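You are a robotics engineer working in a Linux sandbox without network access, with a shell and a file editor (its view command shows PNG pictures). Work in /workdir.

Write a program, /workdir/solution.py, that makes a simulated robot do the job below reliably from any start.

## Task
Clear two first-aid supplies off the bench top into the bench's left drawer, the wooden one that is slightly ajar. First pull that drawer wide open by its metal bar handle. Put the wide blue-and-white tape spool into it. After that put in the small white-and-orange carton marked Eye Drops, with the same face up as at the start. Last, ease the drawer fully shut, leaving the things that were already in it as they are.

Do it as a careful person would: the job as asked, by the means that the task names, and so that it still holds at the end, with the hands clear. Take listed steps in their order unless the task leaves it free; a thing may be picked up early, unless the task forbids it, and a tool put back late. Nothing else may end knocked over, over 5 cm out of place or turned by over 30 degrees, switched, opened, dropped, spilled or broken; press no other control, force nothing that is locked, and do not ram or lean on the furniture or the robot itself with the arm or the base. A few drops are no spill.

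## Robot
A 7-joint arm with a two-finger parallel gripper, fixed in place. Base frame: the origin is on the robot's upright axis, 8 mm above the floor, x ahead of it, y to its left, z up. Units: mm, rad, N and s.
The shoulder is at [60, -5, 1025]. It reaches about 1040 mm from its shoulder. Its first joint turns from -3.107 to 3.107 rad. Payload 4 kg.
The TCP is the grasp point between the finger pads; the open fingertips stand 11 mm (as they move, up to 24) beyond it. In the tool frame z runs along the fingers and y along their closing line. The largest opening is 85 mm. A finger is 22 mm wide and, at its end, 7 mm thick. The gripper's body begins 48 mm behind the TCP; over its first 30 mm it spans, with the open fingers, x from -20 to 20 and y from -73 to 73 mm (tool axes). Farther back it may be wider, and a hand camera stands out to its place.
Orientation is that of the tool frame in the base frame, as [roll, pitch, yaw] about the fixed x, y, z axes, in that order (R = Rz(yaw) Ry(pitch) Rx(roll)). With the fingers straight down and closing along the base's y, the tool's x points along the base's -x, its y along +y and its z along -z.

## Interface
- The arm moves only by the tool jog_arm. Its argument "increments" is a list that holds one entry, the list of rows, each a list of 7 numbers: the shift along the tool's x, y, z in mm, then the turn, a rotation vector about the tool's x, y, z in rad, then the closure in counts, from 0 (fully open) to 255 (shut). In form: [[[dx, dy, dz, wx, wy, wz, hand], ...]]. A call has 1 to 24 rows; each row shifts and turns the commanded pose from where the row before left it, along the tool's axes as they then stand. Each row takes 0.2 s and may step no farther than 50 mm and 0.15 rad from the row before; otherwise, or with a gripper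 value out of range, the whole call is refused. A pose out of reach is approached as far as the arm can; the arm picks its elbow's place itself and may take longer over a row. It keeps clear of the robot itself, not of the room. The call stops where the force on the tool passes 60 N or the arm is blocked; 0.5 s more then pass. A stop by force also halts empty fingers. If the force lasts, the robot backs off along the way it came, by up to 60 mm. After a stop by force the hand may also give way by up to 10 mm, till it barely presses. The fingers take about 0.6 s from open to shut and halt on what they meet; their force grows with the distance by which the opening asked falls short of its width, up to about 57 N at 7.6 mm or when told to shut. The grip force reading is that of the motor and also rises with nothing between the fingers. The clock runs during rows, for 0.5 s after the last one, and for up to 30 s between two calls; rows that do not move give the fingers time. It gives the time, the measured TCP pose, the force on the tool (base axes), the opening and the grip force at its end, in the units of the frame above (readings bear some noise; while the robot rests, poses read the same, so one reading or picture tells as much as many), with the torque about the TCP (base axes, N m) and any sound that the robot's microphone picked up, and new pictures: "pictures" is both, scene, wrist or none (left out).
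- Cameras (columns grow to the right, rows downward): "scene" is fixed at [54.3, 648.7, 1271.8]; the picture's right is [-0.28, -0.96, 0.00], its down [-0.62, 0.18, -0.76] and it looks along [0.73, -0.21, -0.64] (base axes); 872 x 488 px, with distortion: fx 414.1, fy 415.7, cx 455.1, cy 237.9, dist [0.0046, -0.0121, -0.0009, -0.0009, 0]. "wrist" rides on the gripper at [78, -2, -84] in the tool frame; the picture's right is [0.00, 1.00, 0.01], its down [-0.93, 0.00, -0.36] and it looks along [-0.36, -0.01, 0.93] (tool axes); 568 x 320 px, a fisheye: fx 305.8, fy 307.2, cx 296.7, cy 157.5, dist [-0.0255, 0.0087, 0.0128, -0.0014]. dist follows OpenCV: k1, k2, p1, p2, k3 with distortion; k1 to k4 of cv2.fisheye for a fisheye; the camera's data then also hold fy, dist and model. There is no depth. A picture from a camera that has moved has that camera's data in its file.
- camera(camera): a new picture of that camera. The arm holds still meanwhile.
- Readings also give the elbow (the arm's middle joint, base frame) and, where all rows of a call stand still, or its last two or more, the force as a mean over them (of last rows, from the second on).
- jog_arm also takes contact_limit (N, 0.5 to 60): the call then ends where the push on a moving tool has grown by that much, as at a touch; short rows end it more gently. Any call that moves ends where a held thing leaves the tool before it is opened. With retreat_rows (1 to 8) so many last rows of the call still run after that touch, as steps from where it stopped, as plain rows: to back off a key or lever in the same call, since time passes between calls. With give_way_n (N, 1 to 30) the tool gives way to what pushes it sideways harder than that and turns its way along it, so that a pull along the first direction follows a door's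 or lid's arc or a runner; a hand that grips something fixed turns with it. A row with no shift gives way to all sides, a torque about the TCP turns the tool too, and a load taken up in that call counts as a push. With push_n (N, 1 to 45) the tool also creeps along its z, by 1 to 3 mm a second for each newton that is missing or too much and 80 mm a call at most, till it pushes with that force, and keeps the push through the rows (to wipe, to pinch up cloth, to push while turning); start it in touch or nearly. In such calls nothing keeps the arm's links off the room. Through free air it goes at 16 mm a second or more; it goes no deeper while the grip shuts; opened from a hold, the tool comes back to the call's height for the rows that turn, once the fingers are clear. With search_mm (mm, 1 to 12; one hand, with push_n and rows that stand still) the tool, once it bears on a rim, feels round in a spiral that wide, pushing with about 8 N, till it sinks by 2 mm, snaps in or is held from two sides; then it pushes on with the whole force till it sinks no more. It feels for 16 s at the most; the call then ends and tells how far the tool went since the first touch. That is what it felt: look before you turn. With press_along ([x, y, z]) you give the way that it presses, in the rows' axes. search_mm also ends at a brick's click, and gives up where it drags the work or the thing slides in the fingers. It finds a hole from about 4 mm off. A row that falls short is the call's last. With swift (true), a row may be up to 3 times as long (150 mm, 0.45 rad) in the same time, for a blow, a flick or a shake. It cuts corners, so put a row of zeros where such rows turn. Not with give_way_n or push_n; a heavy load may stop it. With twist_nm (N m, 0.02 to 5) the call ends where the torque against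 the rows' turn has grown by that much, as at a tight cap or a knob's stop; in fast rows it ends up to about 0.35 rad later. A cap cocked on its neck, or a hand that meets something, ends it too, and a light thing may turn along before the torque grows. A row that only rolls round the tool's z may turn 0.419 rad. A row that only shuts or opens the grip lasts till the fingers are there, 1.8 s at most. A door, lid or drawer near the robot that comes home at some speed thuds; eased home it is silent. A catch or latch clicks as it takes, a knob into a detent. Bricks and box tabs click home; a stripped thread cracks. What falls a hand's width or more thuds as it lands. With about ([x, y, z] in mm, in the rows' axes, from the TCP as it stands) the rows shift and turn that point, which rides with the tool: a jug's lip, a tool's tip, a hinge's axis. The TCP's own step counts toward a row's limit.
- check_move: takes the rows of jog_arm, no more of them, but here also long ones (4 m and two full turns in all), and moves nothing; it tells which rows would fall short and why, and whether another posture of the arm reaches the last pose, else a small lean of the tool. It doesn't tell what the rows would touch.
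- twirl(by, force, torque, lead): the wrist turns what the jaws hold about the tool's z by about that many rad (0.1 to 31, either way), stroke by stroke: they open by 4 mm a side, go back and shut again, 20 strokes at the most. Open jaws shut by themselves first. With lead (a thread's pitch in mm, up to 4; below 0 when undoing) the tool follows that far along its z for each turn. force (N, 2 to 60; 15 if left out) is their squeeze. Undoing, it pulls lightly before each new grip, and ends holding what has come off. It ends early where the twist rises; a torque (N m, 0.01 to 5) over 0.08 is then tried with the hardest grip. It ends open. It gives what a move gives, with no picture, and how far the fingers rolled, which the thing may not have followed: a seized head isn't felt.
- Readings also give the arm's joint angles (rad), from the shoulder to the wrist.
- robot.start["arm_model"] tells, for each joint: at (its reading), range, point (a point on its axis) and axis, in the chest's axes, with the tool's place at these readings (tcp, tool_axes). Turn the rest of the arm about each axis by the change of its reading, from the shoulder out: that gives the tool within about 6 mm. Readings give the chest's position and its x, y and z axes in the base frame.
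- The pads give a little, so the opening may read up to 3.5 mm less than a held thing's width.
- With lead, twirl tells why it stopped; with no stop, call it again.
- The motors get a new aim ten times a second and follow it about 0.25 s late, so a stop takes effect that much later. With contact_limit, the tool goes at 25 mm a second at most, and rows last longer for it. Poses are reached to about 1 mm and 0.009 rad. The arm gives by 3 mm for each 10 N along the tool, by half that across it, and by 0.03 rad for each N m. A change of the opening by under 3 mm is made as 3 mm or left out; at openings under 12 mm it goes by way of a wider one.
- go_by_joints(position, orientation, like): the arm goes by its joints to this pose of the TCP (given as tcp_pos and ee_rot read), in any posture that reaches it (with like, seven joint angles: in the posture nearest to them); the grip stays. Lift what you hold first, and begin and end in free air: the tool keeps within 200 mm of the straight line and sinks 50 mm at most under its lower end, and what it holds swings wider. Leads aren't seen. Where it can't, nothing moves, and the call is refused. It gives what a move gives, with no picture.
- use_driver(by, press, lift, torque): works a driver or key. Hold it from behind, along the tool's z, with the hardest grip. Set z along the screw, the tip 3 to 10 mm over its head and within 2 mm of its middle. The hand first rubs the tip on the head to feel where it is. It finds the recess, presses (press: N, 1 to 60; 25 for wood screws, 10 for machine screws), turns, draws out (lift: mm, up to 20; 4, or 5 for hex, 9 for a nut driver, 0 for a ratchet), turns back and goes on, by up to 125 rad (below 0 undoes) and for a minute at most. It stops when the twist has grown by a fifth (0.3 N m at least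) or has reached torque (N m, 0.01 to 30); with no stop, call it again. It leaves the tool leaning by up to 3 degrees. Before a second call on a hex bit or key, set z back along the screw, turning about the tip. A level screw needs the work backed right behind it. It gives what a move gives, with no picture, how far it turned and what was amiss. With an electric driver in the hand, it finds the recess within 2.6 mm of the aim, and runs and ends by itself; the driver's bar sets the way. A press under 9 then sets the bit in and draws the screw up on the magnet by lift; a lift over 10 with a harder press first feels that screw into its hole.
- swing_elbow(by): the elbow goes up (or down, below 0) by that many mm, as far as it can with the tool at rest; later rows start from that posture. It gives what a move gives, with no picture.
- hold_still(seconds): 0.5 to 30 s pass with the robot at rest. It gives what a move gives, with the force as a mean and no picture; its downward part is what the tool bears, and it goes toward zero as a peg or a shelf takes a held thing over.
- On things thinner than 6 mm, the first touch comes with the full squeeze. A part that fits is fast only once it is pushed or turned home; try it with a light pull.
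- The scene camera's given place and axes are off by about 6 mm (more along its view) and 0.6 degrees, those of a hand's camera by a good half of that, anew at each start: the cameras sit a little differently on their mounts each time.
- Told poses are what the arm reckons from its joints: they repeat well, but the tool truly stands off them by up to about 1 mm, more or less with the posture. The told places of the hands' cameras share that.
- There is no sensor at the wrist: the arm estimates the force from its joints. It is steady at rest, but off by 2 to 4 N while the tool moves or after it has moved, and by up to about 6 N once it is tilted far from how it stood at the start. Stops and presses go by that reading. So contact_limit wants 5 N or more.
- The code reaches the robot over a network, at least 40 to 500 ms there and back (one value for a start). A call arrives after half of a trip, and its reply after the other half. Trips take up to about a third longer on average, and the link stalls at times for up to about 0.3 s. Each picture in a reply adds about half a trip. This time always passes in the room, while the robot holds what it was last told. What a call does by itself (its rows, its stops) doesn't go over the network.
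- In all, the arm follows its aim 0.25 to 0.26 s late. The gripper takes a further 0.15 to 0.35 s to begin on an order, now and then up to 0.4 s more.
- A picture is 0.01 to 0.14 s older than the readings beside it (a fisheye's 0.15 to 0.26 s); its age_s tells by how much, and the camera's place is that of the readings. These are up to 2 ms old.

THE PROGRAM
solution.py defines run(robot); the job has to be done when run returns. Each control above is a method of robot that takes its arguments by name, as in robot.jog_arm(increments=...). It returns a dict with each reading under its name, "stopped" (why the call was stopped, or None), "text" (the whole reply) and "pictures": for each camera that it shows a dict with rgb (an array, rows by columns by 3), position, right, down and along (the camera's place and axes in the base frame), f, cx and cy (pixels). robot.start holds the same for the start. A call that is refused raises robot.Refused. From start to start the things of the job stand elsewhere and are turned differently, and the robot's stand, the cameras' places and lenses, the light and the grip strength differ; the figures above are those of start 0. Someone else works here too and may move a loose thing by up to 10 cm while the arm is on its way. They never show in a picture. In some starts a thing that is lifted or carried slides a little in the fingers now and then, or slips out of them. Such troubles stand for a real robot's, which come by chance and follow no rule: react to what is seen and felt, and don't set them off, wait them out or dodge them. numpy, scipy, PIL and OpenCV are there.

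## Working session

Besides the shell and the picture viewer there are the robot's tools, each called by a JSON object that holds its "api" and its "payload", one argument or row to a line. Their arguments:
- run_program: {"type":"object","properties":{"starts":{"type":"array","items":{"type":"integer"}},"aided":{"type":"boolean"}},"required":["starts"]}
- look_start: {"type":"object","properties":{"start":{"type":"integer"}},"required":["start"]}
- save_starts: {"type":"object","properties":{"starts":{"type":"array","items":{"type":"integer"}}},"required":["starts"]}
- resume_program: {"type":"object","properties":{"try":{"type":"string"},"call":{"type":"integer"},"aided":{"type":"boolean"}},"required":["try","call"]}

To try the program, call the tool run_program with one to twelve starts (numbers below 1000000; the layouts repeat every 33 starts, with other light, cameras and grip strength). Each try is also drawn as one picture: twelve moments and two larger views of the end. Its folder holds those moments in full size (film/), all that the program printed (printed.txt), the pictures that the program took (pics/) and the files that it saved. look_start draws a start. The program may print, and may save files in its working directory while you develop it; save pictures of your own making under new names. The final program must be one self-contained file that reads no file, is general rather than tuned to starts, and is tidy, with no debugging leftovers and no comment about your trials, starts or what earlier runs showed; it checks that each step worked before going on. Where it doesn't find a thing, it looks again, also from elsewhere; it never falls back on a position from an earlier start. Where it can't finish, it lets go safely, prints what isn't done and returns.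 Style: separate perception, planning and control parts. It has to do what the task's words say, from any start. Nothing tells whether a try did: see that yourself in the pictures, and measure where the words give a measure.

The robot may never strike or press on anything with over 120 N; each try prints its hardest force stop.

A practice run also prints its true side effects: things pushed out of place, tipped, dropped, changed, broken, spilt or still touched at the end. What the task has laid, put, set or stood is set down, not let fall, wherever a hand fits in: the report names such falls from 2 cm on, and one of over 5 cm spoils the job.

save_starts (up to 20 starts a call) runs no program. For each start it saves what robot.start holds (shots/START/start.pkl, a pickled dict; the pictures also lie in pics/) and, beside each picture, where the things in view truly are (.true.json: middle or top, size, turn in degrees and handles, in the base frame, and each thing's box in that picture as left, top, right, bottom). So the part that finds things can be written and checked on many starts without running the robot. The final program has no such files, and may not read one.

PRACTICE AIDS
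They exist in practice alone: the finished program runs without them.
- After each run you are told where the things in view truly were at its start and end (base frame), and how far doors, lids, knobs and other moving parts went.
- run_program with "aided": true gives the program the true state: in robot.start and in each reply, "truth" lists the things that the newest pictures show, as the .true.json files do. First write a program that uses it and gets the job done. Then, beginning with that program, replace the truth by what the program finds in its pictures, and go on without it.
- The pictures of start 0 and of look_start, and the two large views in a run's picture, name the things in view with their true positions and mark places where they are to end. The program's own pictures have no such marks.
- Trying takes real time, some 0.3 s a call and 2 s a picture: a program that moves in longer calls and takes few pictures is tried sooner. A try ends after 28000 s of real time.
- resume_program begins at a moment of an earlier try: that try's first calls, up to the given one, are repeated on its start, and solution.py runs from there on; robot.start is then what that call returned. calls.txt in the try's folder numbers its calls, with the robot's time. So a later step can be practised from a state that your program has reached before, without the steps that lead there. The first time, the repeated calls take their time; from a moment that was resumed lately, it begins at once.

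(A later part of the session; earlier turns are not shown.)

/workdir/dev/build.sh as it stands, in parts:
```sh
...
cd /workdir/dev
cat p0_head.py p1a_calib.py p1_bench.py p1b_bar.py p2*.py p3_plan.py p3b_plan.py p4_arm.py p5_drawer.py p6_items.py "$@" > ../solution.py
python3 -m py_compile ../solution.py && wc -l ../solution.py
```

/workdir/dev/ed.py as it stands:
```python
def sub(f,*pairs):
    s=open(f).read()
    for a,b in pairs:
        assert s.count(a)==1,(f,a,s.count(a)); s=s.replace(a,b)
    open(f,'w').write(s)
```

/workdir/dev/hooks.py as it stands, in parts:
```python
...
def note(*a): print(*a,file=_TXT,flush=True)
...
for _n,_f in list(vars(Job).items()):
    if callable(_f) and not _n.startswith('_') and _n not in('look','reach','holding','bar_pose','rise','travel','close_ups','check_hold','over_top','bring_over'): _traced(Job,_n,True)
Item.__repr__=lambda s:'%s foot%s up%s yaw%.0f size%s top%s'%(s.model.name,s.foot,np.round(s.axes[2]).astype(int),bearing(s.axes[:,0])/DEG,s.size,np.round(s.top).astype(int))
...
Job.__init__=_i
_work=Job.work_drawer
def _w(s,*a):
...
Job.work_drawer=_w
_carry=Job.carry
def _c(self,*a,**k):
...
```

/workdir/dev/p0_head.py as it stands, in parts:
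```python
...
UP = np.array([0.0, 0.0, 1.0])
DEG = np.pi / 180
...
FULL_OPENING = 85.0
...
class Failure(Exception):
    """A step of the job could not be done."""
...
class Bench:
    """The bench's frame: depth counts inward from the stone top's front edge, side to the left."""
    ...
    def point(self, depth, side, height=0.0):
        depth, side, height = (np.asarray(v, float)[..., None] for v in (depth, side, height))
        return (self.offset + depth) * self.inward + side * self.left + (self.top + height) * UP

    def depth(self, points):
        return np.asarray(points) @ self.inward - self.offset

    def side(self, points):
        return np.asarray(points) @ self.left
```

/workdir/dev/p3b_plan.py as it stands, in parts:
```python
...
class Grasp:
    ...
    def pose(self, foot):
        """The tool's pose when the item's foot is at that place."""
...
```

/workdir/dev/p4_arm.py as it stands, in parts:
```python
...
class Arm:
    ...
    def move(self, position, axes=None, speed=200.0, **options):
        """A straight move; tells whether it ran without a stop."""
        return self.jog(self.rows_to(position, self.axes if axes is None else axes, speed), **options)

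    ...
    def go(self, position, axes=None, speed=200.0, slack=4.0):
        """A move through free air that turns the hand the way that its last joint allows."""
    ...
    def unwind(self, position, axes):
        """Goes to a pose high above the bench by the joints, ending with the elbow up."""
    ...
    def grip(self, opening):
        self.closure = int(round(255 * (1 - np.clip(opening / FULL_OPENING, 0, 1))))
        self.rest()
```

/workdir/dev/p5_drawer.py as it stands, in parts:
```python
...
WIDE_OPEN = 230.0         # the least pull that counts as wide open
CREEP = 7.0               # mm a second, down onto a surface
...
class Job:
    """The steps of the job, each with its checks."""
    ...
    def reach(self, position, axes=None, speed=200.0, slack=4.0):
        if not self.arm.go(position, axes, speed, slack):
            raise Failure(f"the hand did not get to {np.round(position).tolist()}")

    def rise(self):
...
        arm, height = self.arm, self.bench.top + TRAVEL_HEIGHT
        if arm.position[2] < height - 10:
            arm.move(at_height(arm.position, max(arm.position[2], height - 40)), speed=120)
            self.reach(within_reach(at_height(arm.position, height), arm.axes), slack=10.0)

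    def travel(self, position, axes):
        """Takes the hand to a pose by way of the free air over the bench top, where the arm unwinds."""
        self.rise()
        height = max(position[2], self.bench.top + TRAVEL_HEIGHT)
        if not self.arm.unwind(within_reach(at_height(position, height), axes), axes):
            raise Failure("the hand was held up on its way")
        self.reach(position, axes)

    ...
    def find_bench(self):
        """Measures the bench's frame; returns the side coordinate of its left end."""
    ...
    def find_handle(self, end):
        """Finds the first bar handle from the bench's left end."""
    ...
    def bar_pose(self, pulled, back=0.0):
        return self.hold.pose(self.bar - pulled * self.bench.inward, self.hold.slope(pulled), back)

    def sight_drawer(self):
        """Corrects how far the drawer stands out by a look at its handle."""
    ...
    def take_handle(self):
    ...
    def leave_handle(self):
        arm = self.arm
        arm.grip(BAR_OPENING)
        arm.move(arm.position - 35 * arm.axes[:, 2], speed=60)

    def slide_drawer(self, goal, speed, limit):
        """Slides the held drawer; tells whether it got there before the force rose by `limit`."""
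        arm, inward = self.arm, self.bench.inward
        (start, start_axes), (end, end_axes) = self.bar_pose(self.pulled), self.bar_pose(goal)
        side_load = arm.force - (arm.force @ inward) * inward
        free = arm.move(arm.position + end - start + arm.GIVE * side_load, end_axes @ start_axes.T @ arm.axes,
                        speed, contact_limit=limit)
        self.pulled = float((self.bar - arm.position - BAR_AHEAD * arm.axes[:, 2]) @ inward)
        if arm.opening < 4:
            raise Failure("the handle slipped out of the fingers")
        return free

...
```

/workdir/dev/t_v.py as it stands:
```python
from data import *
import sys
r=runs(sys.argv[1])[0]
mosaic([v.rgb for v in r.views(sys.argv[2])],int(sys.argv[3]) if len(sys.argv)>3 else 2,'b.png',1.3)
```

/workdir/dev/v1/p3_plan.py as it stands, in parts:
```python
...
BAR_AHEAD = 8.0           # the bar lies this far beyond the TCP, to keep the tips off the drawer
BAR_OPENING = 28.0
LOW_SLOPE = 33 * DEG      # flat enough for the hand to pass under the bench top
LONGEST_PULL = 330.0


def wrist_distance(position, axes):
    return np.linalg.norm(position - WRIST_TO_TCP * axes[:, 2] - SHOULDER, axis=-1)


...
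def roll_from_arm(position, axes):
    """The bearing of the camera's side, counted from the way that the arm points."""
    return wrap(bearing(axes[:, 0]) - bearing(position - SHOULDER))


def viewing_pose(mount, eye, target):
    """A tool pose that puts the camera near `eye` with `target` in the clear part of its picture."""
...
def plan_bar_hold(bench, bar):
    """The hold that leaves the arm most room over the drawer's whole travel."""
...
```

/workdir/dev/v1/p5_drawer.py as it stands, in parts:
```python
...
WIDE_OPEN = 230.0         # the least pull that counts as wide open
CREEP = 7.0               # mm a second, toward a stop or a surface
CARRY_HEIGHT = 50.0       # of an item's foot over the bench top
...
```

```bash
cd /workdir/dev && python3 - <<'E'
from data import *
import json
seen={}
for d in sorted(glob.glob('/workdir/runs/0*/state.pkl')):
    n=int(d.split('start')[1].split('/')[0]); S=pickle.load(open(d,'rb'))
    if S.get('bar') is not None: seen[n%33]=S
for n,S in sorted(seen.items()):
    B=Bench(*S['bench']); h=plan_bar_hold(B,S['bar']); bar=S['bar']+(10-B.depth(S['bar']))*B.inward
    out=[]
    for s in (-1,1):
        p,R=h.pose(bar+130*s*h.sign*B.left,LOW_SLOPE); out.append('%4d/%3d'%(wrist_distance(p,R),roll_from_arm(p,R)/DEG))
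    print(n,'sign',h.sign,'swing',round(h.swing/DEG),'cam toward front %.2f'%(R[:,0]@B.inward),'away/camside',*out,'sink',round(B.top-bar[2]),'depth0',round(B.depth(S['bar'])))
for n in (0,2,5,9): print([t for t in json.load(open(f'/workdir/shots/{n}/pics/000_scene.true.json'))['things'] if 'drawer' in t['name']][:2])
E
```

```text
0 sign 1 swing 0 cam toward front 0.00 away/camside  459/ 67  635/ 48 sink 106 depth0 -45
1 sign 1 swing 0 cam toward front -0.00 away/camside  555/ 50  765/ 36 sink 90 depth0 -47
2 sign 1 swing -10 cam toward front 0.15 away/camside  500/ 63  671/ 45 sink 108 depth0 -50
3 sign -1 swing -20 cam toward front 0.29 away/camside  533/-62  683/-42 sink 95 depth0 -48
4 sign 1 swing -10 cam toward front 0.15 away/camside  481/ 65  647/ 45 sink 99 depth0 -45
5 sign -1 swing 10 cam toward front -0.15 away/camside  550/-41  778/-31 sink 93 depth0 -48
6 sign 1 swing 0 cam toward front 0.00 away/camside  445/ 57  655/ 40 sink 106 depth0 -49
7 sign 1 swing -10 cam toward front 0.15 away/camside  418/ 60  610/ 39 sink 105 depth0 -53
8 sign 1 swing 0 cam toward front -0.00 away/camside  539/ 39  780/ 27 sink 107 depth0 -54
9 sign 1 swing 0 cam toward front -0.00 away/camside  462/ 61  663/ 44 sink 116 depth0 -52
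10 sign 1 swing 0 cam toward front 0.00 away/camside  489/ 54  691/ 38 sink 93 depth0 -45
11 sign 1 swing 10 cam toward front -0.15 away/camside  520/ 38  761/ 29 sink 105 depth0 -48
12 sign 1 swing 0 cam toward front 0.00 away/camside  550/ 34  790/ 23 sink 104 depth0 -51
13 sign 1 swing 0 cam toward front -0.00 away/camside  466/ 54  677/ 38 sink 103 depth0 -52
14 sign 1 swing 0 cam toward front 0.00 away/camside  447/ 60  651/ 42 sink 111 depth0 -51
15 sign 1 swing 0 cam toward front -0.00 away/camside  432/ 61  630/ 43 sink 104 depth0 -54
16 sign 1 swing 0 cam toward front 0.00 away/camside  465/ 60  668/ 43 sink 110 depth0 -52
17 sign 1 swing 0 cam toward front -0.00 away/camside  522/ 40  759/ 28 sink 104 depth0 -46
18 sign 1 swing 0 cam toward front 0.00 away/camside  502/ 71  652/ 53 sink 95 depth0 -46
19 sign 1 swing 0 cam toward front -0.00 away/camside  555/ 40  791/ 28 sink 103 depth0 -51
20 sign 1 swing -10 cam toward front 0.15 away/camside  513/ 67  661/ 47 sink 88 depth0 -44
21 sign 1 swing 0 cam toward front 0.00 away/camside  394/ 62  602/ 44 sink 119 depth0 -53
22 sign 1 swing 10 cam toward front -0.15 away/camside  518/ 40  755/ 31 sink 102 depth0 -52
23 sign -1 swing -30 cam toward front 0.42 away/camside  536/-68  637/-47 sink 106 depth0 -50
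24 sign 1 swing 0 cam toward front 0.00 away/camside  500/ 60  691/ 43 sink 97 depth0 -51
25 sign 1 swing 0 cam toward front -0.00 away/camside  481/ 69  649/ 51 sink 108 depth0 -47
26 sign 1 swing -10 cam toward front 0.15 away/camside  503/ 63  670/ 44 sink 98 depth0 -49
27 sign 1 swing 0 cam toward front 0.00 away/camside  556/ 49  777/ 36 sink 105 depth0 -46
28 sign 1 swing 0 cam toward front -0.00 away/camside  478/ 51  703/ 36 sink 111 depth0 -51
29 sign 1 swing -20 cam toward front 0.29 away/camside  482/ 62  646/ 41 sink 110 depth0 -52
30 sign 1 swing 0 cam toward front 0.00 away/camside  495/ 66  664/ 47 sink 93 depth0 -47
[{'name': 'left bench drawer', 'centre': [784.0, 359.0, 591.0], 'handles': [[589.0, 362.0, 616.0]], 'moves': 'slides', 'axis': [-1.0, 0.01, 0.0], 'now': 37.5, 'shut_open': [0.0, 309.0], 'box': [370, 235, 631, 327]}]
[{'name': 'left bench drawer', 'centre': [866.0, -305.0, 617.0], 'handles': [[705.0, -152.0, 642.0]], 'moves': 'slides', 'axis': [-0.73, 0.69, 0.0], 'now': 42.6, 'shut_open': [0.0, 351.0], 'box': [497, 223, 707, 291]}]
[{'name': 'left bench drawer', 'centre': [850.0, -89.0, 530.0], 'handles': [[715.0, -234.0, 553.0]], 'moves': 'slides', 'axis': [-0.68, -0.73, 0.0], 'now': 37.8, 'shut_open': [0.0, 312.0], 'box': [509, 285, 896, 522]}]
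[{'name': 'left bench drawer', 'centre': [877.0, -207.0, 656.0], 'handles': [[725.0, -53.0, 683.0]], 'moves': 'slides', 'axis': [-0.7, 0.71, 0.0], 'now': 41.6, 'shut_open': [0.0, 343.0], 'box': [448, 200, 536, 394]}]
```

```bash
cd /workdir/dev && python3 - <<'E'
s=open('p5_drawer.py').read()
a=s.index('    def slide_drawer(')
s=s[:a]+'''    def work_handle(self, action):
        """Takes the handle, does something with it and lets go; after a failure, looks and tries again."""
        for _ in range(4):
            try:
                self.take_handle()
                return action()
            except Failure as failure:
                print(f"Trying again: {failure}.")
            finally:
                self.leave_handle()
            self.sight_drawer()
        raise Failure("the drawer could not be moved by its handle")

    def slide_drawer(self, goal, speed, limit):
        """Slides the drawer, giving way sideways; tells whether it got there before the force rose by `limit`."""
        arm, inward = self.arm, self.bench.inward
        (start, start_axes), (end, end_axes) = self.bar_pose(self.pulled), self.bar_pose(goal)
        side_load, opening = arm.force - (arm.force @ inward) * inward, arm.opening
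        free = arm.move(arm.position + end - start + arm.GIVE * side_load, end_axes @ start_axes.T @ arm.axes,
                        speed, contact_limit=limit)
        self.pulled = float((self.bar - arm.position - BAR_AHEAD * arm.axes[:, 2]) @ inward)
        if arm.opening < 4 < opening:
            raise Failure("the handle slipped out of the fingers")
        return free

    def resistance(self, way):
        """The force against pulling the drawer out (way 1) or pushing it in (way -1)."""
        return max(way * self.arm.force @ self.bench.inward, 0.0)

    def slide_along(self, goal):
        """Slides the drawer over a stretch that has no stop, and notes its drag."""
        way, stage, limit = np.sign(goal - self.pulled), 35.0, 55.0
        for _ in range(8):
            if way * (goal - self.pulled) < 15:
                return
            if not self.slide_drawer(self.pulled + way * min(stage, abs(goal - self.pulled)), 25, limit):
                break
            stage, limit, self.drag = 100.0, 20.0, self.resistance(way)
        raise Failure("the drawer sticks")

    def creep_to_stop(self, beyond):
        """Creeps on with the drawer till it stands at a stop, which has to come before `beyond`."""
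        way = np.sign(beyond - self.pulled)
        for _ in range(12):
            before = self.pulled
            limit = float(np.clip(self.drag + 12 - self.resistance(way), 8, 55))
            free = self.slide_drawer(before + way * 4.5 * CREEP, CREEP, limit)
            if way * (self.pulled - before) < 1.5 and (not free or self.resistance(way) > self.drag + 8):
                return
            if way * (self.pulled - beyond) > 0:
                break
        raise Failure("the drawer did not come to a stop")

    def pull_out(self):
        if self.pulled < WIDE_OPEN:
            self.slide_along(WIDE_OPEN + 20)
        self.creep_to_stop(LONGEST_PULL + 30)

    def open_drawer(self):
        """Pulls the drawer out to its stop, and takes the hand up over it."""
        self.find_handle(self.find_bench())
        self.work_handle(self.pull_out)
        self.rise()
        self.arm.grip(FULL_OPENING)
        middle = self.bench.point(-self.pulled / 2, self.bench.side(self.bar))
        position, axes = viewing_pose(self.arm.mount, middle + 340 * UP, middle)
        self.arm.go(position)
        self.arm.unwind(position, axes)

    def push_home(self, flush):
        """Presses the drawer's front, beside the handle, with shut fingers till it goes no further."""
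        arm, bench, square = self.arm, self.bench, replace(self.hold, swing=0.0)
        spot = self.bar - self.pulled * bench.inward - BESIDE_BAR * self.hold.sign * bench.left
        self.reach(*self.bar_pose(self.pulled, back=60))
        arm.grip(0)
        self.reach(*square.pose(spot, LOW_SLOPE, back=60))
        arm.move(*square.pose(spot, LOW_SLOPE), speed=25, contact_limit=8)
        self.creep_to_stop(flush - 45)
        self.pulled += FRONT_GAP
        self.reach(*square.pose(spot, LOW_SLOPE, back=60), speed=100)

    def shut_drawer(self):
        """Slides the drawer in by its handle, eases it home, and sees that it stays there."""
        flush = self.bench.depth(self.bar) + 10       # a shut drawer's bar lies about under the top's rim
        self.arm.grip(BAR_OPENING)
        self.travel(*self.bar_pose(self.pulled, back=35))
        self.work_handle(lambda: self.slide_along(flush + 25))
        for _ in range(3):
            self.push_home(flush)
            felt = self.pulled
            self.sight_drawer()
            if felt < flush + 6 and self.pulled < flush + 12:
                return
            self.drag += 8
        raise Failure("the drawer stops short of shut")
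'''
open('p5_drawer.py','w').write(s)
from ed import sub
sub('p5_drawer.py',('down onto a surface','toward a stop or a surface'))
sub('p3_plan.py',('BAR_OPENING = 28.0\n','''BAR_OPENING = 28.0
FRONT_GAP = 13.0          # from the fingertips to the drawer's front while they hold the bar
BESIDE_BAR = 125.0        # from the bar's middle to where the fingers can press the front
'''))
s=open('hooks.py').read()
a=s.index('_work=Job'); b=s.index('_carry=Job')
s=s[:a]+'''_open=Job.open_drawer
def _o(s): _open(s); s.opened=s.pulled
Job.open_drawer=_o
for _n in('push_home','sight_drawer'):
    def _w(s,*a,_f=getattr(Job,_n)):
        _f(s,*a); note('SHUT',s.pulled-s.bench.depth(s.bar)-10)
    setattr(Job,_n,_w)
'''+s[b:]
s=s.replace("'bring_over')","'bring_over','resistance')")
open('hooks.py','w').write(s)
E
./build.sh hooks.py
```

```text
1635 ../solution.py
```

{"api": "run_program", "payload": {
  "starts": [3,23,28,30,31,32],
  "aided": true
}}

```text
start 3: the program ran to its end; ended at 410 s after 301 calls; force stops 0; side effects: none; picture: runs/031_start3/film.png
truly, at the start (base frame, mm): left bench drawer middle [345.0, 760.0, 544.0], slid to 38.0 (shut 0.0, open 313.0); tape spool middle [323.0, 806.0, 674.0], turned 143.0 degrees; eye drop carton middle [483.0, 727.0, 675.0], turned -18.0 degrees
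truly, at the end (base frame, mm): left bench drawer middle [347.0, 790.0, 544.0], slid to 7.6 (shut 0.0, open 313.0)
truly, parts that move: left bench drawer slides from 0 (shut) to 313 (open) mm: 38 at the start, 7.6 to 313.4 on the way, 7.6 at the end
The spool and the carton are in the drawer, and it is shut.

start 23: the program ran to its end; ended at 377 s after 245 calls; force stops 0; side effects: none; picture: runs/031_start23/film.png
truly, at the start (base frame, mm): left bench drawer middle [185.0, 846.0, 594.0], slid to 42.3 (shut 0.0, open 349.0); tape spool middle [61.0, 861.0, 740.0], turned -52.0 degrees; eye drop carton middle [205.0, 794.0, 740.0], turned -79.0 degrees
truly, at the end (base frame, mm): left bench drawer middle [187.0, 879.0, 594.0], slid to 9.1 (shut 0.0, open 349.0)
truly, parts that move: left bench drawer slides from 0 (shut) to 349 (open) mm: 42.3 at the start, 9.1 to 349.1 on the way, 9.1 at the end
The spool and the carton are in the drawer, and it is shut.

start 28: the program ran to its end; ended at 392 s after 247 calls; force stops 0; side effects: none; picture: runs/031_start28/film.png
truly, at the start (base frame, mm): left bench drawer middle [880.0, -10.0, 632.0], slid to 41.5 (shut 0.0, open 343.0); tape spool middle [776.0, -110.0, 786.0], turned 29.0 degrees; eye drop carton middle [826.0, -168.0, 788.0], turned -108.0 degrees
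truly, at the end (base frame, mm): left bench drawer middle [906.0, -31.0, 632.0], slid to 8.0 (shut 0.0, open 343.0)
truly, parts that move: left bench drawer slides from 0 (shut) to 343 (open) mm: 41.5 at the start, 8 to 342.7 on the way, 8 at the end
The spool and the carton are in the drawer, and it is shut.

start 30: the program ran to its end; ended at 345 s after 243 calls; force stops 0; side effects: none; picture: runs/031_start30/film.png
truly, at the start (base frame, mm): left bench drawer middle [378.0, 726.0, 519.0], slid to 37.5 (shut 0.0, open 309.0); tape spool middle [479.0, 640.0, 644.0], turned 37.0 degrees; eye drop carton middle [410.0, 628.0, 646.0], turned 35.0 degrees
truly, at the end (base frame, mm): left bench drawer middle [402.0, 745.0, 519.0], slid to 7.3 (shut 0.0, open 309.0)
truly, parts that move: left bench drawer slides from 0 (shut) to 309 (open) mm: 37.5 at the start, 7.3 to 309.3 on the way, 7.3 at the end; right bench drawer slides from 0 (shut) to 309 (open) mm: 0 at the start, 0 to 0 on the way, 0 at the end
The spool and the carton are in the drawer, and it is shut.

start 31: the program ran to its end; ended at 476 s after 301 calls; force stops 0; side effects: none; picture: runs/031_start31/film.png
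truly, at the start (base frame, mm): left bench drawer middle [906.0, 2.0, 583.0], slid to 42.4 (shut 0.0, open 350.0); tape spool middle [845.0, -226.0, 723.0], turned 138.0 degrees; eye drop carton middle [834.0, -48.0, 725.0], turned -117.0 degrees
truly, at the end (base frame, mm): left bench drawer middle [929.0, -19.0, 583.0], slid to 10.5 (shut 0.0, open 350.0)
truly, parts that move: left bench drawer slides from 0 (shut) to 350 (open) mm: 42.4 at the start, 10.5 to 349.7 on the way, 10.5 at the end; right bench drawer slides from 0 (shut) to 350 (open) mm: 0 at the start, 0 to 0 on the way, 0 at the end
Trying again: the item slipped out of the fingers.
The spool and the carton are in the drawer, and it is shut.

start 32: the program ran to its end; ended at 355 s after 250 calls; force stops 0; side effects: none; picture: runs/031_start32/film.png
truly, at the start (base frame, mm): left bench drawer middle [857.0, -158.0, 534.0], slid to 38.7 (shut 0.0, open 319.0); tape spool middle [789.0, -334.0, 663.0], turned 49.0 degrees; eye drop carton middle [761.0, -214.0, 664.0], turned 74.0 degrees
truly, at the end (base frame, mm): left bench drawer middle [880.0, -179.0, 534.0], slid to 7.8 (shut 0.0, open 319.0)
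truly, parts that move: left bench drawer slides from 0 (shut) to 319 (open) mm: 38.7 at the start, 7.8 to 319 on the way, 7.8 at the end; right bench drawer slides from 0 (shut) to 319 (open) mm: 0 at the start, 0 to 0 on the way, 0 at the end
The spool and the carton are in the drawer, and it is shut.
```

```bash
cd /workdir/dev && python3 rep.py 031; cd ../runs; for r in 031_start30 031_start31; do echo == $r; awk '/>> push_home/{f=1} f' $r/trace.txt | grep -v "^>>\|<< slide_drawer" | cut -c1-230; done; ls 031_start30/film; cd ../dev; python3 t_v.py 031_start30 sight_bar 3
```

```text
031_start3 | lean28 m28 sq16.8 slid2/tilt0 lean0 m17 sq18.8 slid1/tilt1 | lean28 m14 sq11.1 slid3/tilt1 shut2.2 shut8.8
031_start23 | lean28 m16 sq21.6 slid7/tilt3 | lean20 m21 sq14.8 slid1/tilt0 shut-1.9 shut7.3
031_start28 | lean8 m16 sq17.2 slid0/tilt0 | lean16 m16 sq7.2 slid0/tilt0 shut-3.0 shut7.5
031_start30 | lean12 m18 sq20.0 slid1/tilt0 | lean4 m16 sq12.4 slid1/tilt0 [!! go_by_joints it found no way there; nothing moved] shut3.0 shut7.9
031_start31 | lean20 m17 sq23.9 slid1/tilt0 | lean16 m24 sq14.0 [stopped in row 7: the held thing left the tool @294.2] [FAIL carry the item slipped out of the fingers] [FAIL set_down the item slipped out of the fingers] lean8 m23 sq14.2 slid0/tilt0 shut2.0 shut10.3
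031_start32 | lean20 m25 sq19.0 slid1/tilt0 | lean8 m27 sq10.2 slid1/tilt0 shut2.5 shut8.8
== 031_start30
    jog 1  t 320.6 [180.6, 590.1, 577.8] F [-0.2, -0.3, -2.5] w 28.1 0.0 q [ 1.7  1.5 -0.1  1.4  1.7  1.  -1.2]  
    jog 1  t 321.9 [180.7, 590.2, 577.8] F [-0.2, -0.1, -2.6] w 0.0 48.0 q [ 1.7  1.5 -0.1  1.4  1.7  1.  -1.2]  
    jog 4  t 323.3 [264.9, 482.2, 577.6] F [-0.3, 0.1, -1.2] w 0.0 48.1 q [ 1.6  1.5  0.   1.9  2.4  1.2 -1.9]  
    jog 12 {'contact_limit': 8} t 326.4 [304.8, 513.6, 544.5] F [-1.3, 0.2, -0.5] w 0.0 47.8 q [ 1.5  1.6  0.1  1.8  2.4  1.1 -1.8]  
    jog 23 {'contact_limit': 19.2} t 331.6 [327.0, 531.8, 543.4] F [-6.5, -4.1, 1.4] w 0.0 47.6 q [ 1.5  1.6  0.1  1.7  2.4  1.  -1.8]  
    jog 23 {'contact_limit': 12.4} t 334.4 [330.9, 534.5, 543.0] F [-1.5, -2.2, -1.3] w 0.0 47.5 q [ 1.5  1.6  0.1  1.7  2.4  1.  -1.8] stopped in row 10: TOUCH 
    jog 23 {'contact_limit': 17.5} t 336.9 [330.9, 535.0, 542.5] F [-1.6, -0.6, -0.9] w 0.0 48.0 q [ 1.5  1.6  0.1  1.7  2.4  1.  -1.8] stopped in row 9: TOUCH 
<< creep_to_stop None
    jog 5  t 338.5 [266.0, 482.4, 579.6] F [-0.4, 0.4, -1.3] w 0.0 47.7 q [ 1.6  1.5  0.   1.9  2.4  1.2 -1.9]  
<< push_home None
SHUT 2.95896857318143
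    jog 4  t 340.8 [167.1, 587.8, 598.8] F [-0.4, -0.9, -1.1] w 0.0 48.0 q [ 1.8  1.5 -0.1  1.5  1.7  1.1 -1.2]  
    jog 1  t 343.2 [166.9, 588.3, 599.1] F [-0.8, -1.2, -0.9] w 85.1 0.1 q [ 1.8  1.5 -0.1  1.5  1.7  1.1 -1.2]  
    jog 1  t 344.0 [158.7, 603.8, 597.2] F [-0.4, -0.4, -0.4] w 85.1 0.1 q [ 1.8  1.5 -0.1  1.4  1.7  1.1 -1.1]  
    jog 1  t 344.9 [158.3, 603.8, 596.9] F [-0.7, -0.4, -0.9] w 85.1 0.0 q [ 1.8  1.5 -0.1  1.4  1.7  1.1 -1.1]  
   pic 49 sight_bar wrist
<< sight_bar (array([ 53.6, 636.8, 629.6]), array([ 0.9, -0.1, -0.4]))
<< meeting_point (array([245. , 626. , 540.9]), 0.10385741852493878)
<< sight_drawer None
SHUT 7.887324993878664
<< shut_drawer None
== 031_start31
    jog 2  t 442.5 [705.9, 188.5, 653.0] F [0.5, -2.3, -4.0] w 28.1 0.1 q [ 1.   1.5  0.6  1.2  0.7  0.6 -0.6]  
    jog 1  t 444.2 [705.9, 188.3, 654.6] F [0.6, -2.3, -4.6] w 28.1 0.0 q [ 1.   1.5  0.6  1.2  0.7  0.6 -0.6]  
    jog 1  t 445.1 [704.0, 187.2, 642.4] F [0.4, -2.3, -4.9] w 28.1 0.2 q [ 1.   1.5  0.6  1.2  0.7  0.6 -0.6]  
    jog 1  t 446.5 [703.9, 186.9, 642.2] F [0.6, -2.3, -4.8] w 0.0 58.9 q [ 1.   1.5  0.6  1.2  0.7  0.6 -0.6]  
    jog 4  t 448.0 [620.3, 94.1, 644.0] F [0.9, -1.7, -5.1] w 0.0 58.9 q [ 1.2  1.6  0.8  1.7  0.7  0.2 -0.9]  
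    jog 13 {'contact_limit': 8} t 451.4 [658.1, 60.5, 610.2] F [-0.5, -2.0, -4.5] w 0.0 59.2 q [ 1.1  1.6  0.8  1.6  0.7  0.2 -0.9]  
    jog 23 {'contact_limit': 40.9} t 456.7 [672.1, 48.3, 609.4] F [-21.6, 8.7, 1.5] w 0.0 59.6 q [ 1.   1.6  0.9  1.6  0.7  0.2 -0.9]  
    jog 23 {'contact_limit': 19.0} t 462.0 [693.0, 29.3, 609.5] F [-30.5, 12.0, 1.1] w 0.0 59.4 q [ 1.   1.6  0.9  1.5  0.7  0.1 -0.9]  
    jog 23 {'contact_limit': 10.1} t 464.2 [694.6, 28.5, 609.2] F [-1.9, -3.1, -4.8] w 0.0 58.9 q [ 1.   1.7  0.9  1.5  0.7  0.2 -0.9] stopped in row 7: TOUCH 
    jog 23 {'contact_limit': 40.9} t 468.3 [696.0, 28.9, 608.0] F [-1.6, -1.5, -4.3] w 0.0 59.4 q [ 1.   1.7  0.9  1.5  0.7  0.2 -0.9] stopped in row 17: TOUCH 
<< creep_to_stop None
    jog 6  t 470.4 [619.3, 92.6, 645.0] F [1.4, -2.4, -6.2] w 0.0 59.1 q [ 1.2  1.5  0.8  1.7  0.7  0.2 -0.9]  
<< push_home None
SHUT 1.9642684912038249
    jog 4  t 472.1 [705.8, 185.1, 664.2] F [-0.1, -2.7, -5.4] w 0.0 59.1 q [ 1.   1.5  0.6  1.2  0.6  0.6 -0.6]  
    jog 1  t 473.8 [705.7, 185.3, 664.5] F [0.0, -3.1, -5.4] w 85.3 0.1 q [ 1.   1.5  0.6  1.2  0.6  0.6 -0.6]  
    jog 1  t 474.8 [721.5, 202.0, 664.8] F [-0.7, -3.4, -5.3] w 85.3 0.1 q [ 0.9  1.5  0.6  1.1  0.6  0.7 -0.5]  
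    jog 1  t 475.7 [721.4, 202.2, 664.8] F [-0.3, -3.8, -5.0] w 85.3 0.1 q [ 0.9  1.5  0.6  1.1  0.6  0.7 -0.5]  
   pic 58 sight_bar wrist
<< sight_bar (array([727.2, 307.8, 714.1]), array([ 0.2, -0.8, -0.5]))
<< meeting_point (array([767.1, 130.2, 606. ]), 0.0302943314500491)
<< sight_drawer None
SHUT 10.26782112829919
<< shut_drawer None
00_0s.png
01_12s.png
02_39s.png
03_61s.png
04_86s.png
05_104s.png
06_135s.png
07_163s.png
08_204s.png
09_239s.png
10_298s.png
11_345s.png
```

View /workdir/runs/031_start30/film.png

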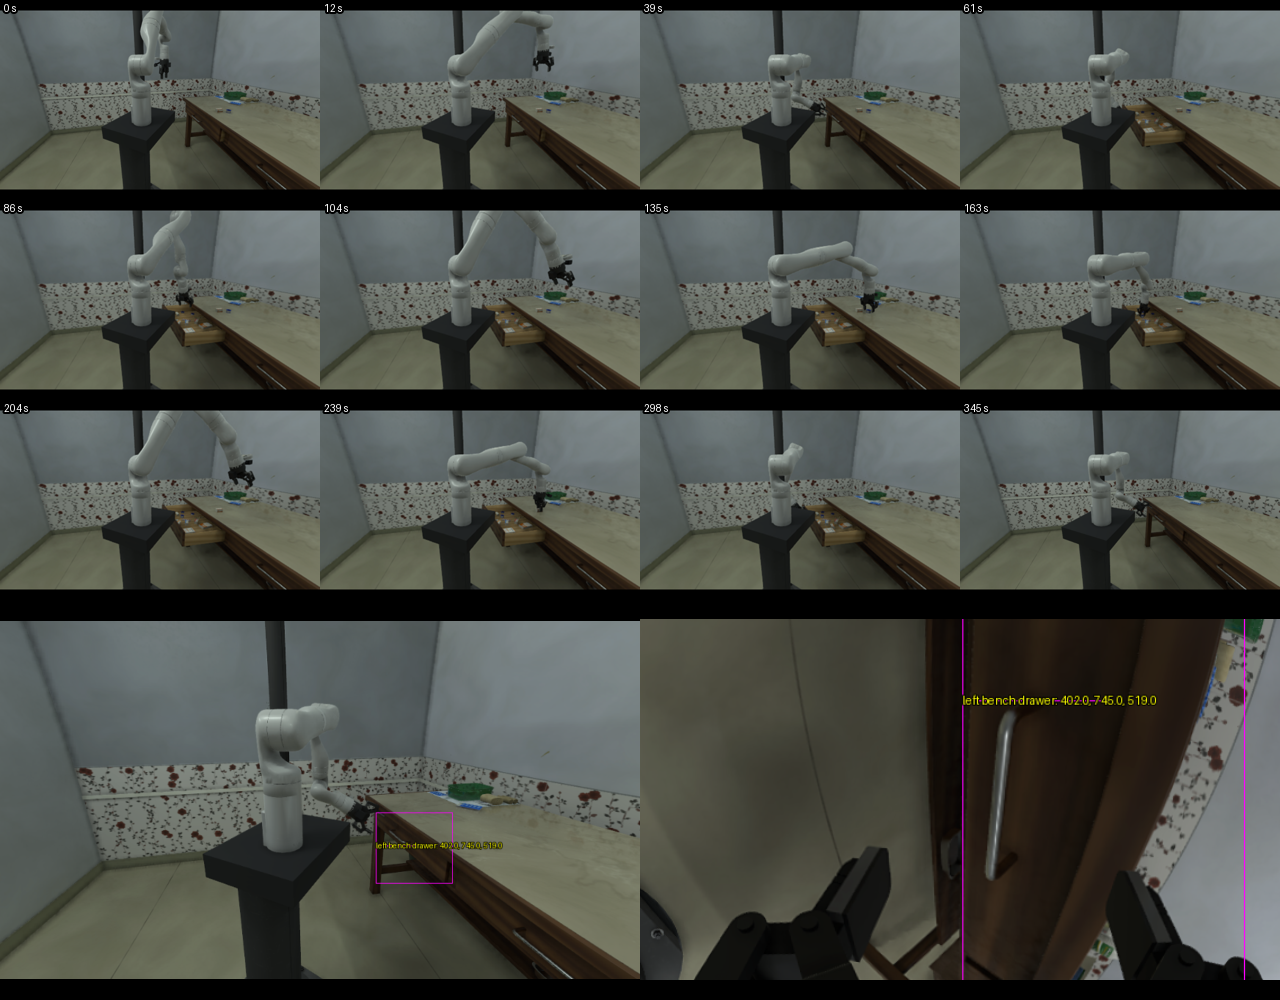

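```bash
cd /workdir/dev && wc -l p*.py && cat p5_drawer.py
```

```text
  201 p0_head.py
  101 p1_bench.py
   38 p1a_calib.py
   38 p1b_bar.py
  356 p2_items.py
   90 p3_plan.py
  193 p3b_plan.py
  112 p4_arm.py
  248 p5_drawer.py
  192 p6_items.py
 1569 total
# ---------------------------------------------------------------------------
# Control: the job
# ---------------------------------------------------------------------------

WIDE_OPEN = 230.0         # the least pull that counts as wide open
CREEP = 7.0               # mm a second, toward a stop or a surface
TRAVEL_HEIGHT = 130.0     # of the empty hand over the bench top
TOUCH_FORCE = 1.2         # the grip force that tells of a first touch
HOLDING_FORCE = 3.5       # and of a thing that is held
GRIP_DEPTH = 3.7          # the opening asked lies this far under the item's width
MOST_MOVES = 12           # for one item, with those that fail
SURVEYS = [(180, (100, -100, -300)), (320, (-450, -150, 150)), (60, (220, 0, -220, -440))]   # depth, sides


class Job:
    """The steps of the job, each with its checks."""

    def __init__(self, robot):
        self.arm = Arm(robot)
        self.bench = None
        self.bar = None           # the middle of the handle's bar as first found
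        self.hold = None
        self.pulled = 0.0         # how far the drawer stands out from there
        self.drag = 0.0           # the force that moves the drawer
        self.top = None           # the newest map of the bench top
        self.inside = None        # and of the drawer's floor, without the item in hand

    def reach(self, position, axes=None, speed=200.0, slack=4.0):
        if not self.arm.go(position, axes, speed, slack):
            raise Failure(f"the hand did not get to {np.round(position).tolist()}")

    def rise(self):
        """Lifts the hand clear of everything, drawing it in where the arm is stretched."""
        arm, height = self.arm, self.bench.top + TRAVEL_HEIGHT
        if arm.position[2] < height - 10:
            arm.move(at_height(arm.position, max(arm.position[2], height - 40)), speed=120)
            self.reach(within_reach(at_height(arm.position, height), arm.axes), slack=10.0)

    def travel(self, position, axes):
        """Takes the hand to a pose by way of the free air over the bench top, where the arm unwinds."""
        self.rise()
        height = max(position[2], self.bench.top + TRAVEL_HEIGHT)
        if not self.arm.unwind(within_reach(at_height(position, height), axes), axes):
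            raise Failure("the hand was held up on its way")
        self.reach(position, axes)

    def look(self, eye, target, direct=True):
        (self.reach if direct else self.travel)(*viewing_pose(self.arm.mount, eye, target))
        self.arm.rest()
        return self.arm.view()

    # -- the bench and the drawer

    def find_bench(self):
        """Measures the bench's frame; returns the side coordinate of its left end."""
        arm = self.arm
        arm.grip(FULL_OPENING)
        height = arm.position[2] + 40
        for turn in np.array([0, 0, 50, -100]) * DEG:
            views = [arm.view("scene"), arm.view()]
            for guess in guess_benches(views)[:2]:
                side = np.clip(left_end(views, guess, 14) - 420, *(guess.side(SHOULDER) + np.array([-560, 560])))
                height = max(height, guess.top + 240)
                eyes = [at_height(guess.point(depth, side), height + 120) for depth in (-190, 40, 190)]
                edge = guess.point(0, side)
                arm.unwind(*viewing_pose(arm.mount, eyes[1], edge))
                self.calibrate_camera(guess.point(260, side), height + 120)
                close = [self.look(eye, (edge + at_height(eye, edge[2])) / 2) for eye in eyes[::-1]]
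                self.bench = fit_bench(close)
                if self.bench:
                    return self.follow_edge(close)
            outward = bearing(arm.position - SHOULDER) + turn
            arm.unwind(at_height(SHOULDER + 500 * level(outward), height), tool_axes(outward, 35 * DEG))
        raise Failure("the bench was not found")

    def follow_edge(self, views):
        """Looks further left along the front edge till it is seen to end."""
        bench = self.bench
        end = left_end(views, bench, 4)
        for _ in range(3):
            views = views + [self.look(bench.point(-20, end - 60, 380), bench.point(20, end - 30))]
            end, before = left_end(views, bench, 4), end
            if end - before < 50:
                break
        return end

    def calibrate_camera(self, spot, height):
        """Finds the hand camera's true seat from the fingers, seen against the bare bench top."""
        arm = self.arm
        view = self.look(at_height(spot, height), spot + 120 * level(bearing(spot - SHOULDER)))
        arm.camera_shift += camera_shift(view, arm.position, arm.axes, arm.opening)

    def sight_bar(self, near, slope, back):
        """Looks at the bar from `back` short of holding it; returns the camera's place and the ray."""
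        position, axes = self.hold.pose(near, slope, back)
        place, tilt = self.arm.mount
        aside = np.tan(tilt) * (BAR_AHEAD + back - place[2]) - place[0]
        self.reach(position + aside * axes[:, 0], axes)
        self.arm.rest()
        view = self.arm.view()
        return view.position, find_bar(view, self.bench, near)

    def find_handle(self, end):
        """Finds the first bar handle from the bench's left end."""
        bench = self.bench
        for from_end in (390, 300, 480, 390):
            near = bench.point(-45, end - from_end, -0.145 * bench.top)
            self.hold = plan_bar_hold(bench, near)
            above, axes = self.hold.pose(near, 50 * DEG, 170)
            self.reach(at_height(above, max(bench.top + 120, min(self.arm.position[2], bench.top + 200))), axes)
            eye, ray = self.sight_bar(near, 50 * DEG, 170)
            if ray is None:
                continue
            near = eye + ray * ((near - eye) @ bench.inward) / (ray @ bench.inward)
            sights = [self.sight_bar(near, slope * DEG, 100) for slope in (46, 16, 31)]
            sights = [(eye, ray)] + [sight for sight in sights if sight[1] is not None]
            if len(sights) >= 3:
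                bar, miss = meeting_point(*zip(*sights))
                if miss < 6 and -110 < bench.depth(bar) < 10:
                    self.bar = bar
                    return
            self.reach(*self.hold.pose(near, 50 * DEG, 170))
        raise Failure("the drawer's handle was not found")

    def bar_pose(self, pulled, back=0.0):
        return self.hold.pose(self.bar - pulled * self.bench.inward, self.hold.slope(pulled), back)

    def sight_drawer(self):
        """Corrects how far the drawer stands out by a look at its handle."""
        inward = self.bench.inward
        self.reach(*self.bar_pose(self.pulled, back=100))
        self.arm.grip(FULL_OPENING)
        eye, ray = self.sight_bar(self.bar - self.pulled * inward, min(self.hold.slope(self.pulled), 46 * DEG), 100)
        if ray is not None:
            point, miss = meeting_point([eye, self.bar], [ray, inward])
            if miss < 10:
                self.pulled = float((self.bar - point) @ inward)

    def take_handle(self):
        arm = self.arm
        arm.grip(BAR_OPENING)
        self.reach(*self.bar_pose(self.pulled, back=35), slack=2.0)
        if not arm.move(*self.bar_pose(self.pulled), speed=25, contact_limit=12):
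            raise Failure("the fingers met something short of the handle")
        arm.grip(0)
        if not 5 < arm.opening < 18:
            raise Failure("the fingers did not close on the handle")

    def leave_handle(self):
        arm = self.arm
        arm.grip(BAR_OPENING)
        arm.move(arm.position - 35 * arm.axes[:, 2], speed=60)

    def work_handle(self, action):
        """Takes the handle, does something with it and lets go; after a failure, looks and tries again."""
        for _ in range(4):
            try:
                self.take_handle()
                return action()
            except Failure as failure:
                print(f"Trying again: {failure}.")
            finally:
                self.leave_handle()
            self.sight_drawer()
        raise Failure("the drawer could not be moved by its handle")

    def slide_drawer(self, goal, speed, limit):
        """Slides the drawer, giving way sideways; tells whether it got there before the force rose by `limit`."""
        arm, inward = self.arm, self.bench.inward
        (start, start_axes), (end, end_axes) = self.bar_pose(self.pulled), self.bar_pose(goal)
        side_load, opening = arm.force - (arm.force @ inward) * inward, arm.opening
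        free = arm.move(arm.position + end - start + arm.GIVE * side_load, end_axes @ start_axes.T @ arm.axes,
                        speed, contact_limit=limit)
        self.pulled = float((self.bar - arm.position - BAR_AHEAD * arm.axes[:, 2]) @ inward)
        if arm.opening < 4 < opening:
            raise Failure("the handle slipped out of the fingers")
        return free

    def resistance(self, way):
        """The force against pulling the drawer out (way 1) or pushing it in (way -1)."""
        return max(way * self.arm.force @ self.bench.inward, 0.0)

    def slide_along(self, goal):
        """Slides the drawer over a stretch that has no stop, and notes its drag."""
        way, stage, limit = np.sign(goal - self.pulled), 35.0, 55.0
        for _ in range(8):
            if way * (goal - self.pulled) < 15:
                return
            if not self.slide_drawer(self.pulled + way * min(stage, abs(goal - self.pulled)), 25, limit):
                break
            stage, limit, self.drag = 100.0, 20.0, self.resistance(way)
        raise Failure("the drawer sticks")

    def creep_to_stop(self, beyond):
        """Creeps on with the drawer till it stands at a stop, which has to come before `beyond`."""
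        way = np.sign(beyond - self.pulled)
        for _ in range(12):
            before = self.pulled
            limit = float(np.clip(self.drag + 12 - self.resistance(way), 8, 55))
            free = self.slide_drawer(before + way * 4.5 * CREEP, CREEP, limit)
            if way * (self.pulled - before) < 1.5 and (not free or self.resistance(way) > self.drag + 8):
                return
            if way * (self.pulled - beyond) > 0:
                break
        raise Failure("the drawer did not come to a stop")

    def pull_out(self):
        if self.pulled < WIDE_OPEN:
            self.slide_along(WIDE_OPEN + 20)
        self.creep_to_stop(LONGEST_PULL + 30)

    def open_drawer(self):
        """Pulls the drawer out to its stop, and takes the hand up over it."""
        self.find_handle(self.find_bench())
        self.work_handle(self.pull_out)
        self.rise()
        self.arm.grip(FULL_OPENING)
        middle = self.bench.point(-self.pulled / 2, self.bench.side(self.bar))
        position, axes = viewing_pose(self.arm.mount, middle + 340 * UP, middle)
        self.arm.go(position)
        self.arm.unwind(position, axes)

    def push_home(self, flush):
        """Presses the drawer's front, beside the handle, with shut fingers till it goes no further."""
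        arm, bench, square = self.arm, self.bench, replace(self.hold, swing=0.0)
        spot = self.bar - self.pulled * bench.inward - BESIDE_BAR * self.hold.sign * bench.left
        self.reach(*self.bar_pose(self.pulled, back=60))
        arm.grip(0)
        self.reach(*square.pose(spot, LOW_SLOPE, back=60))
        arm.move(*square.pose(spot, LOW_SLOPE), speed=25, contact_limit=8)
        self.creep_to_stop(flush - 45)
        self.pulled += FRONT_GAP
        self.reach(*square.pose(spot, LOW_SLOPE, back=60), speed=100)

    def shut_drawer(self):
        """Slides the drawer in by its handle, eases it home, and sees that it stays there."""
        flush = self.bench.depth(self.bar) + 10       # a shut drawer's bar lies about under the top's rim
        self.arm.grip(BAR_OPENING)
        self.travel(*self.bar_pose(self.pulled, back=35))
        self.work_handle(lambda: self.slide_along(flush + 25))
        for _ in range(3):
            self.push_home(flush)
            felt = self.pulled
            self.sight_drawer()
            if felt < flush + 6 and self.pulled < flush + 12:
                return
            self.drag += 8
        raise Failure("the drawer stops short of shut")
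```

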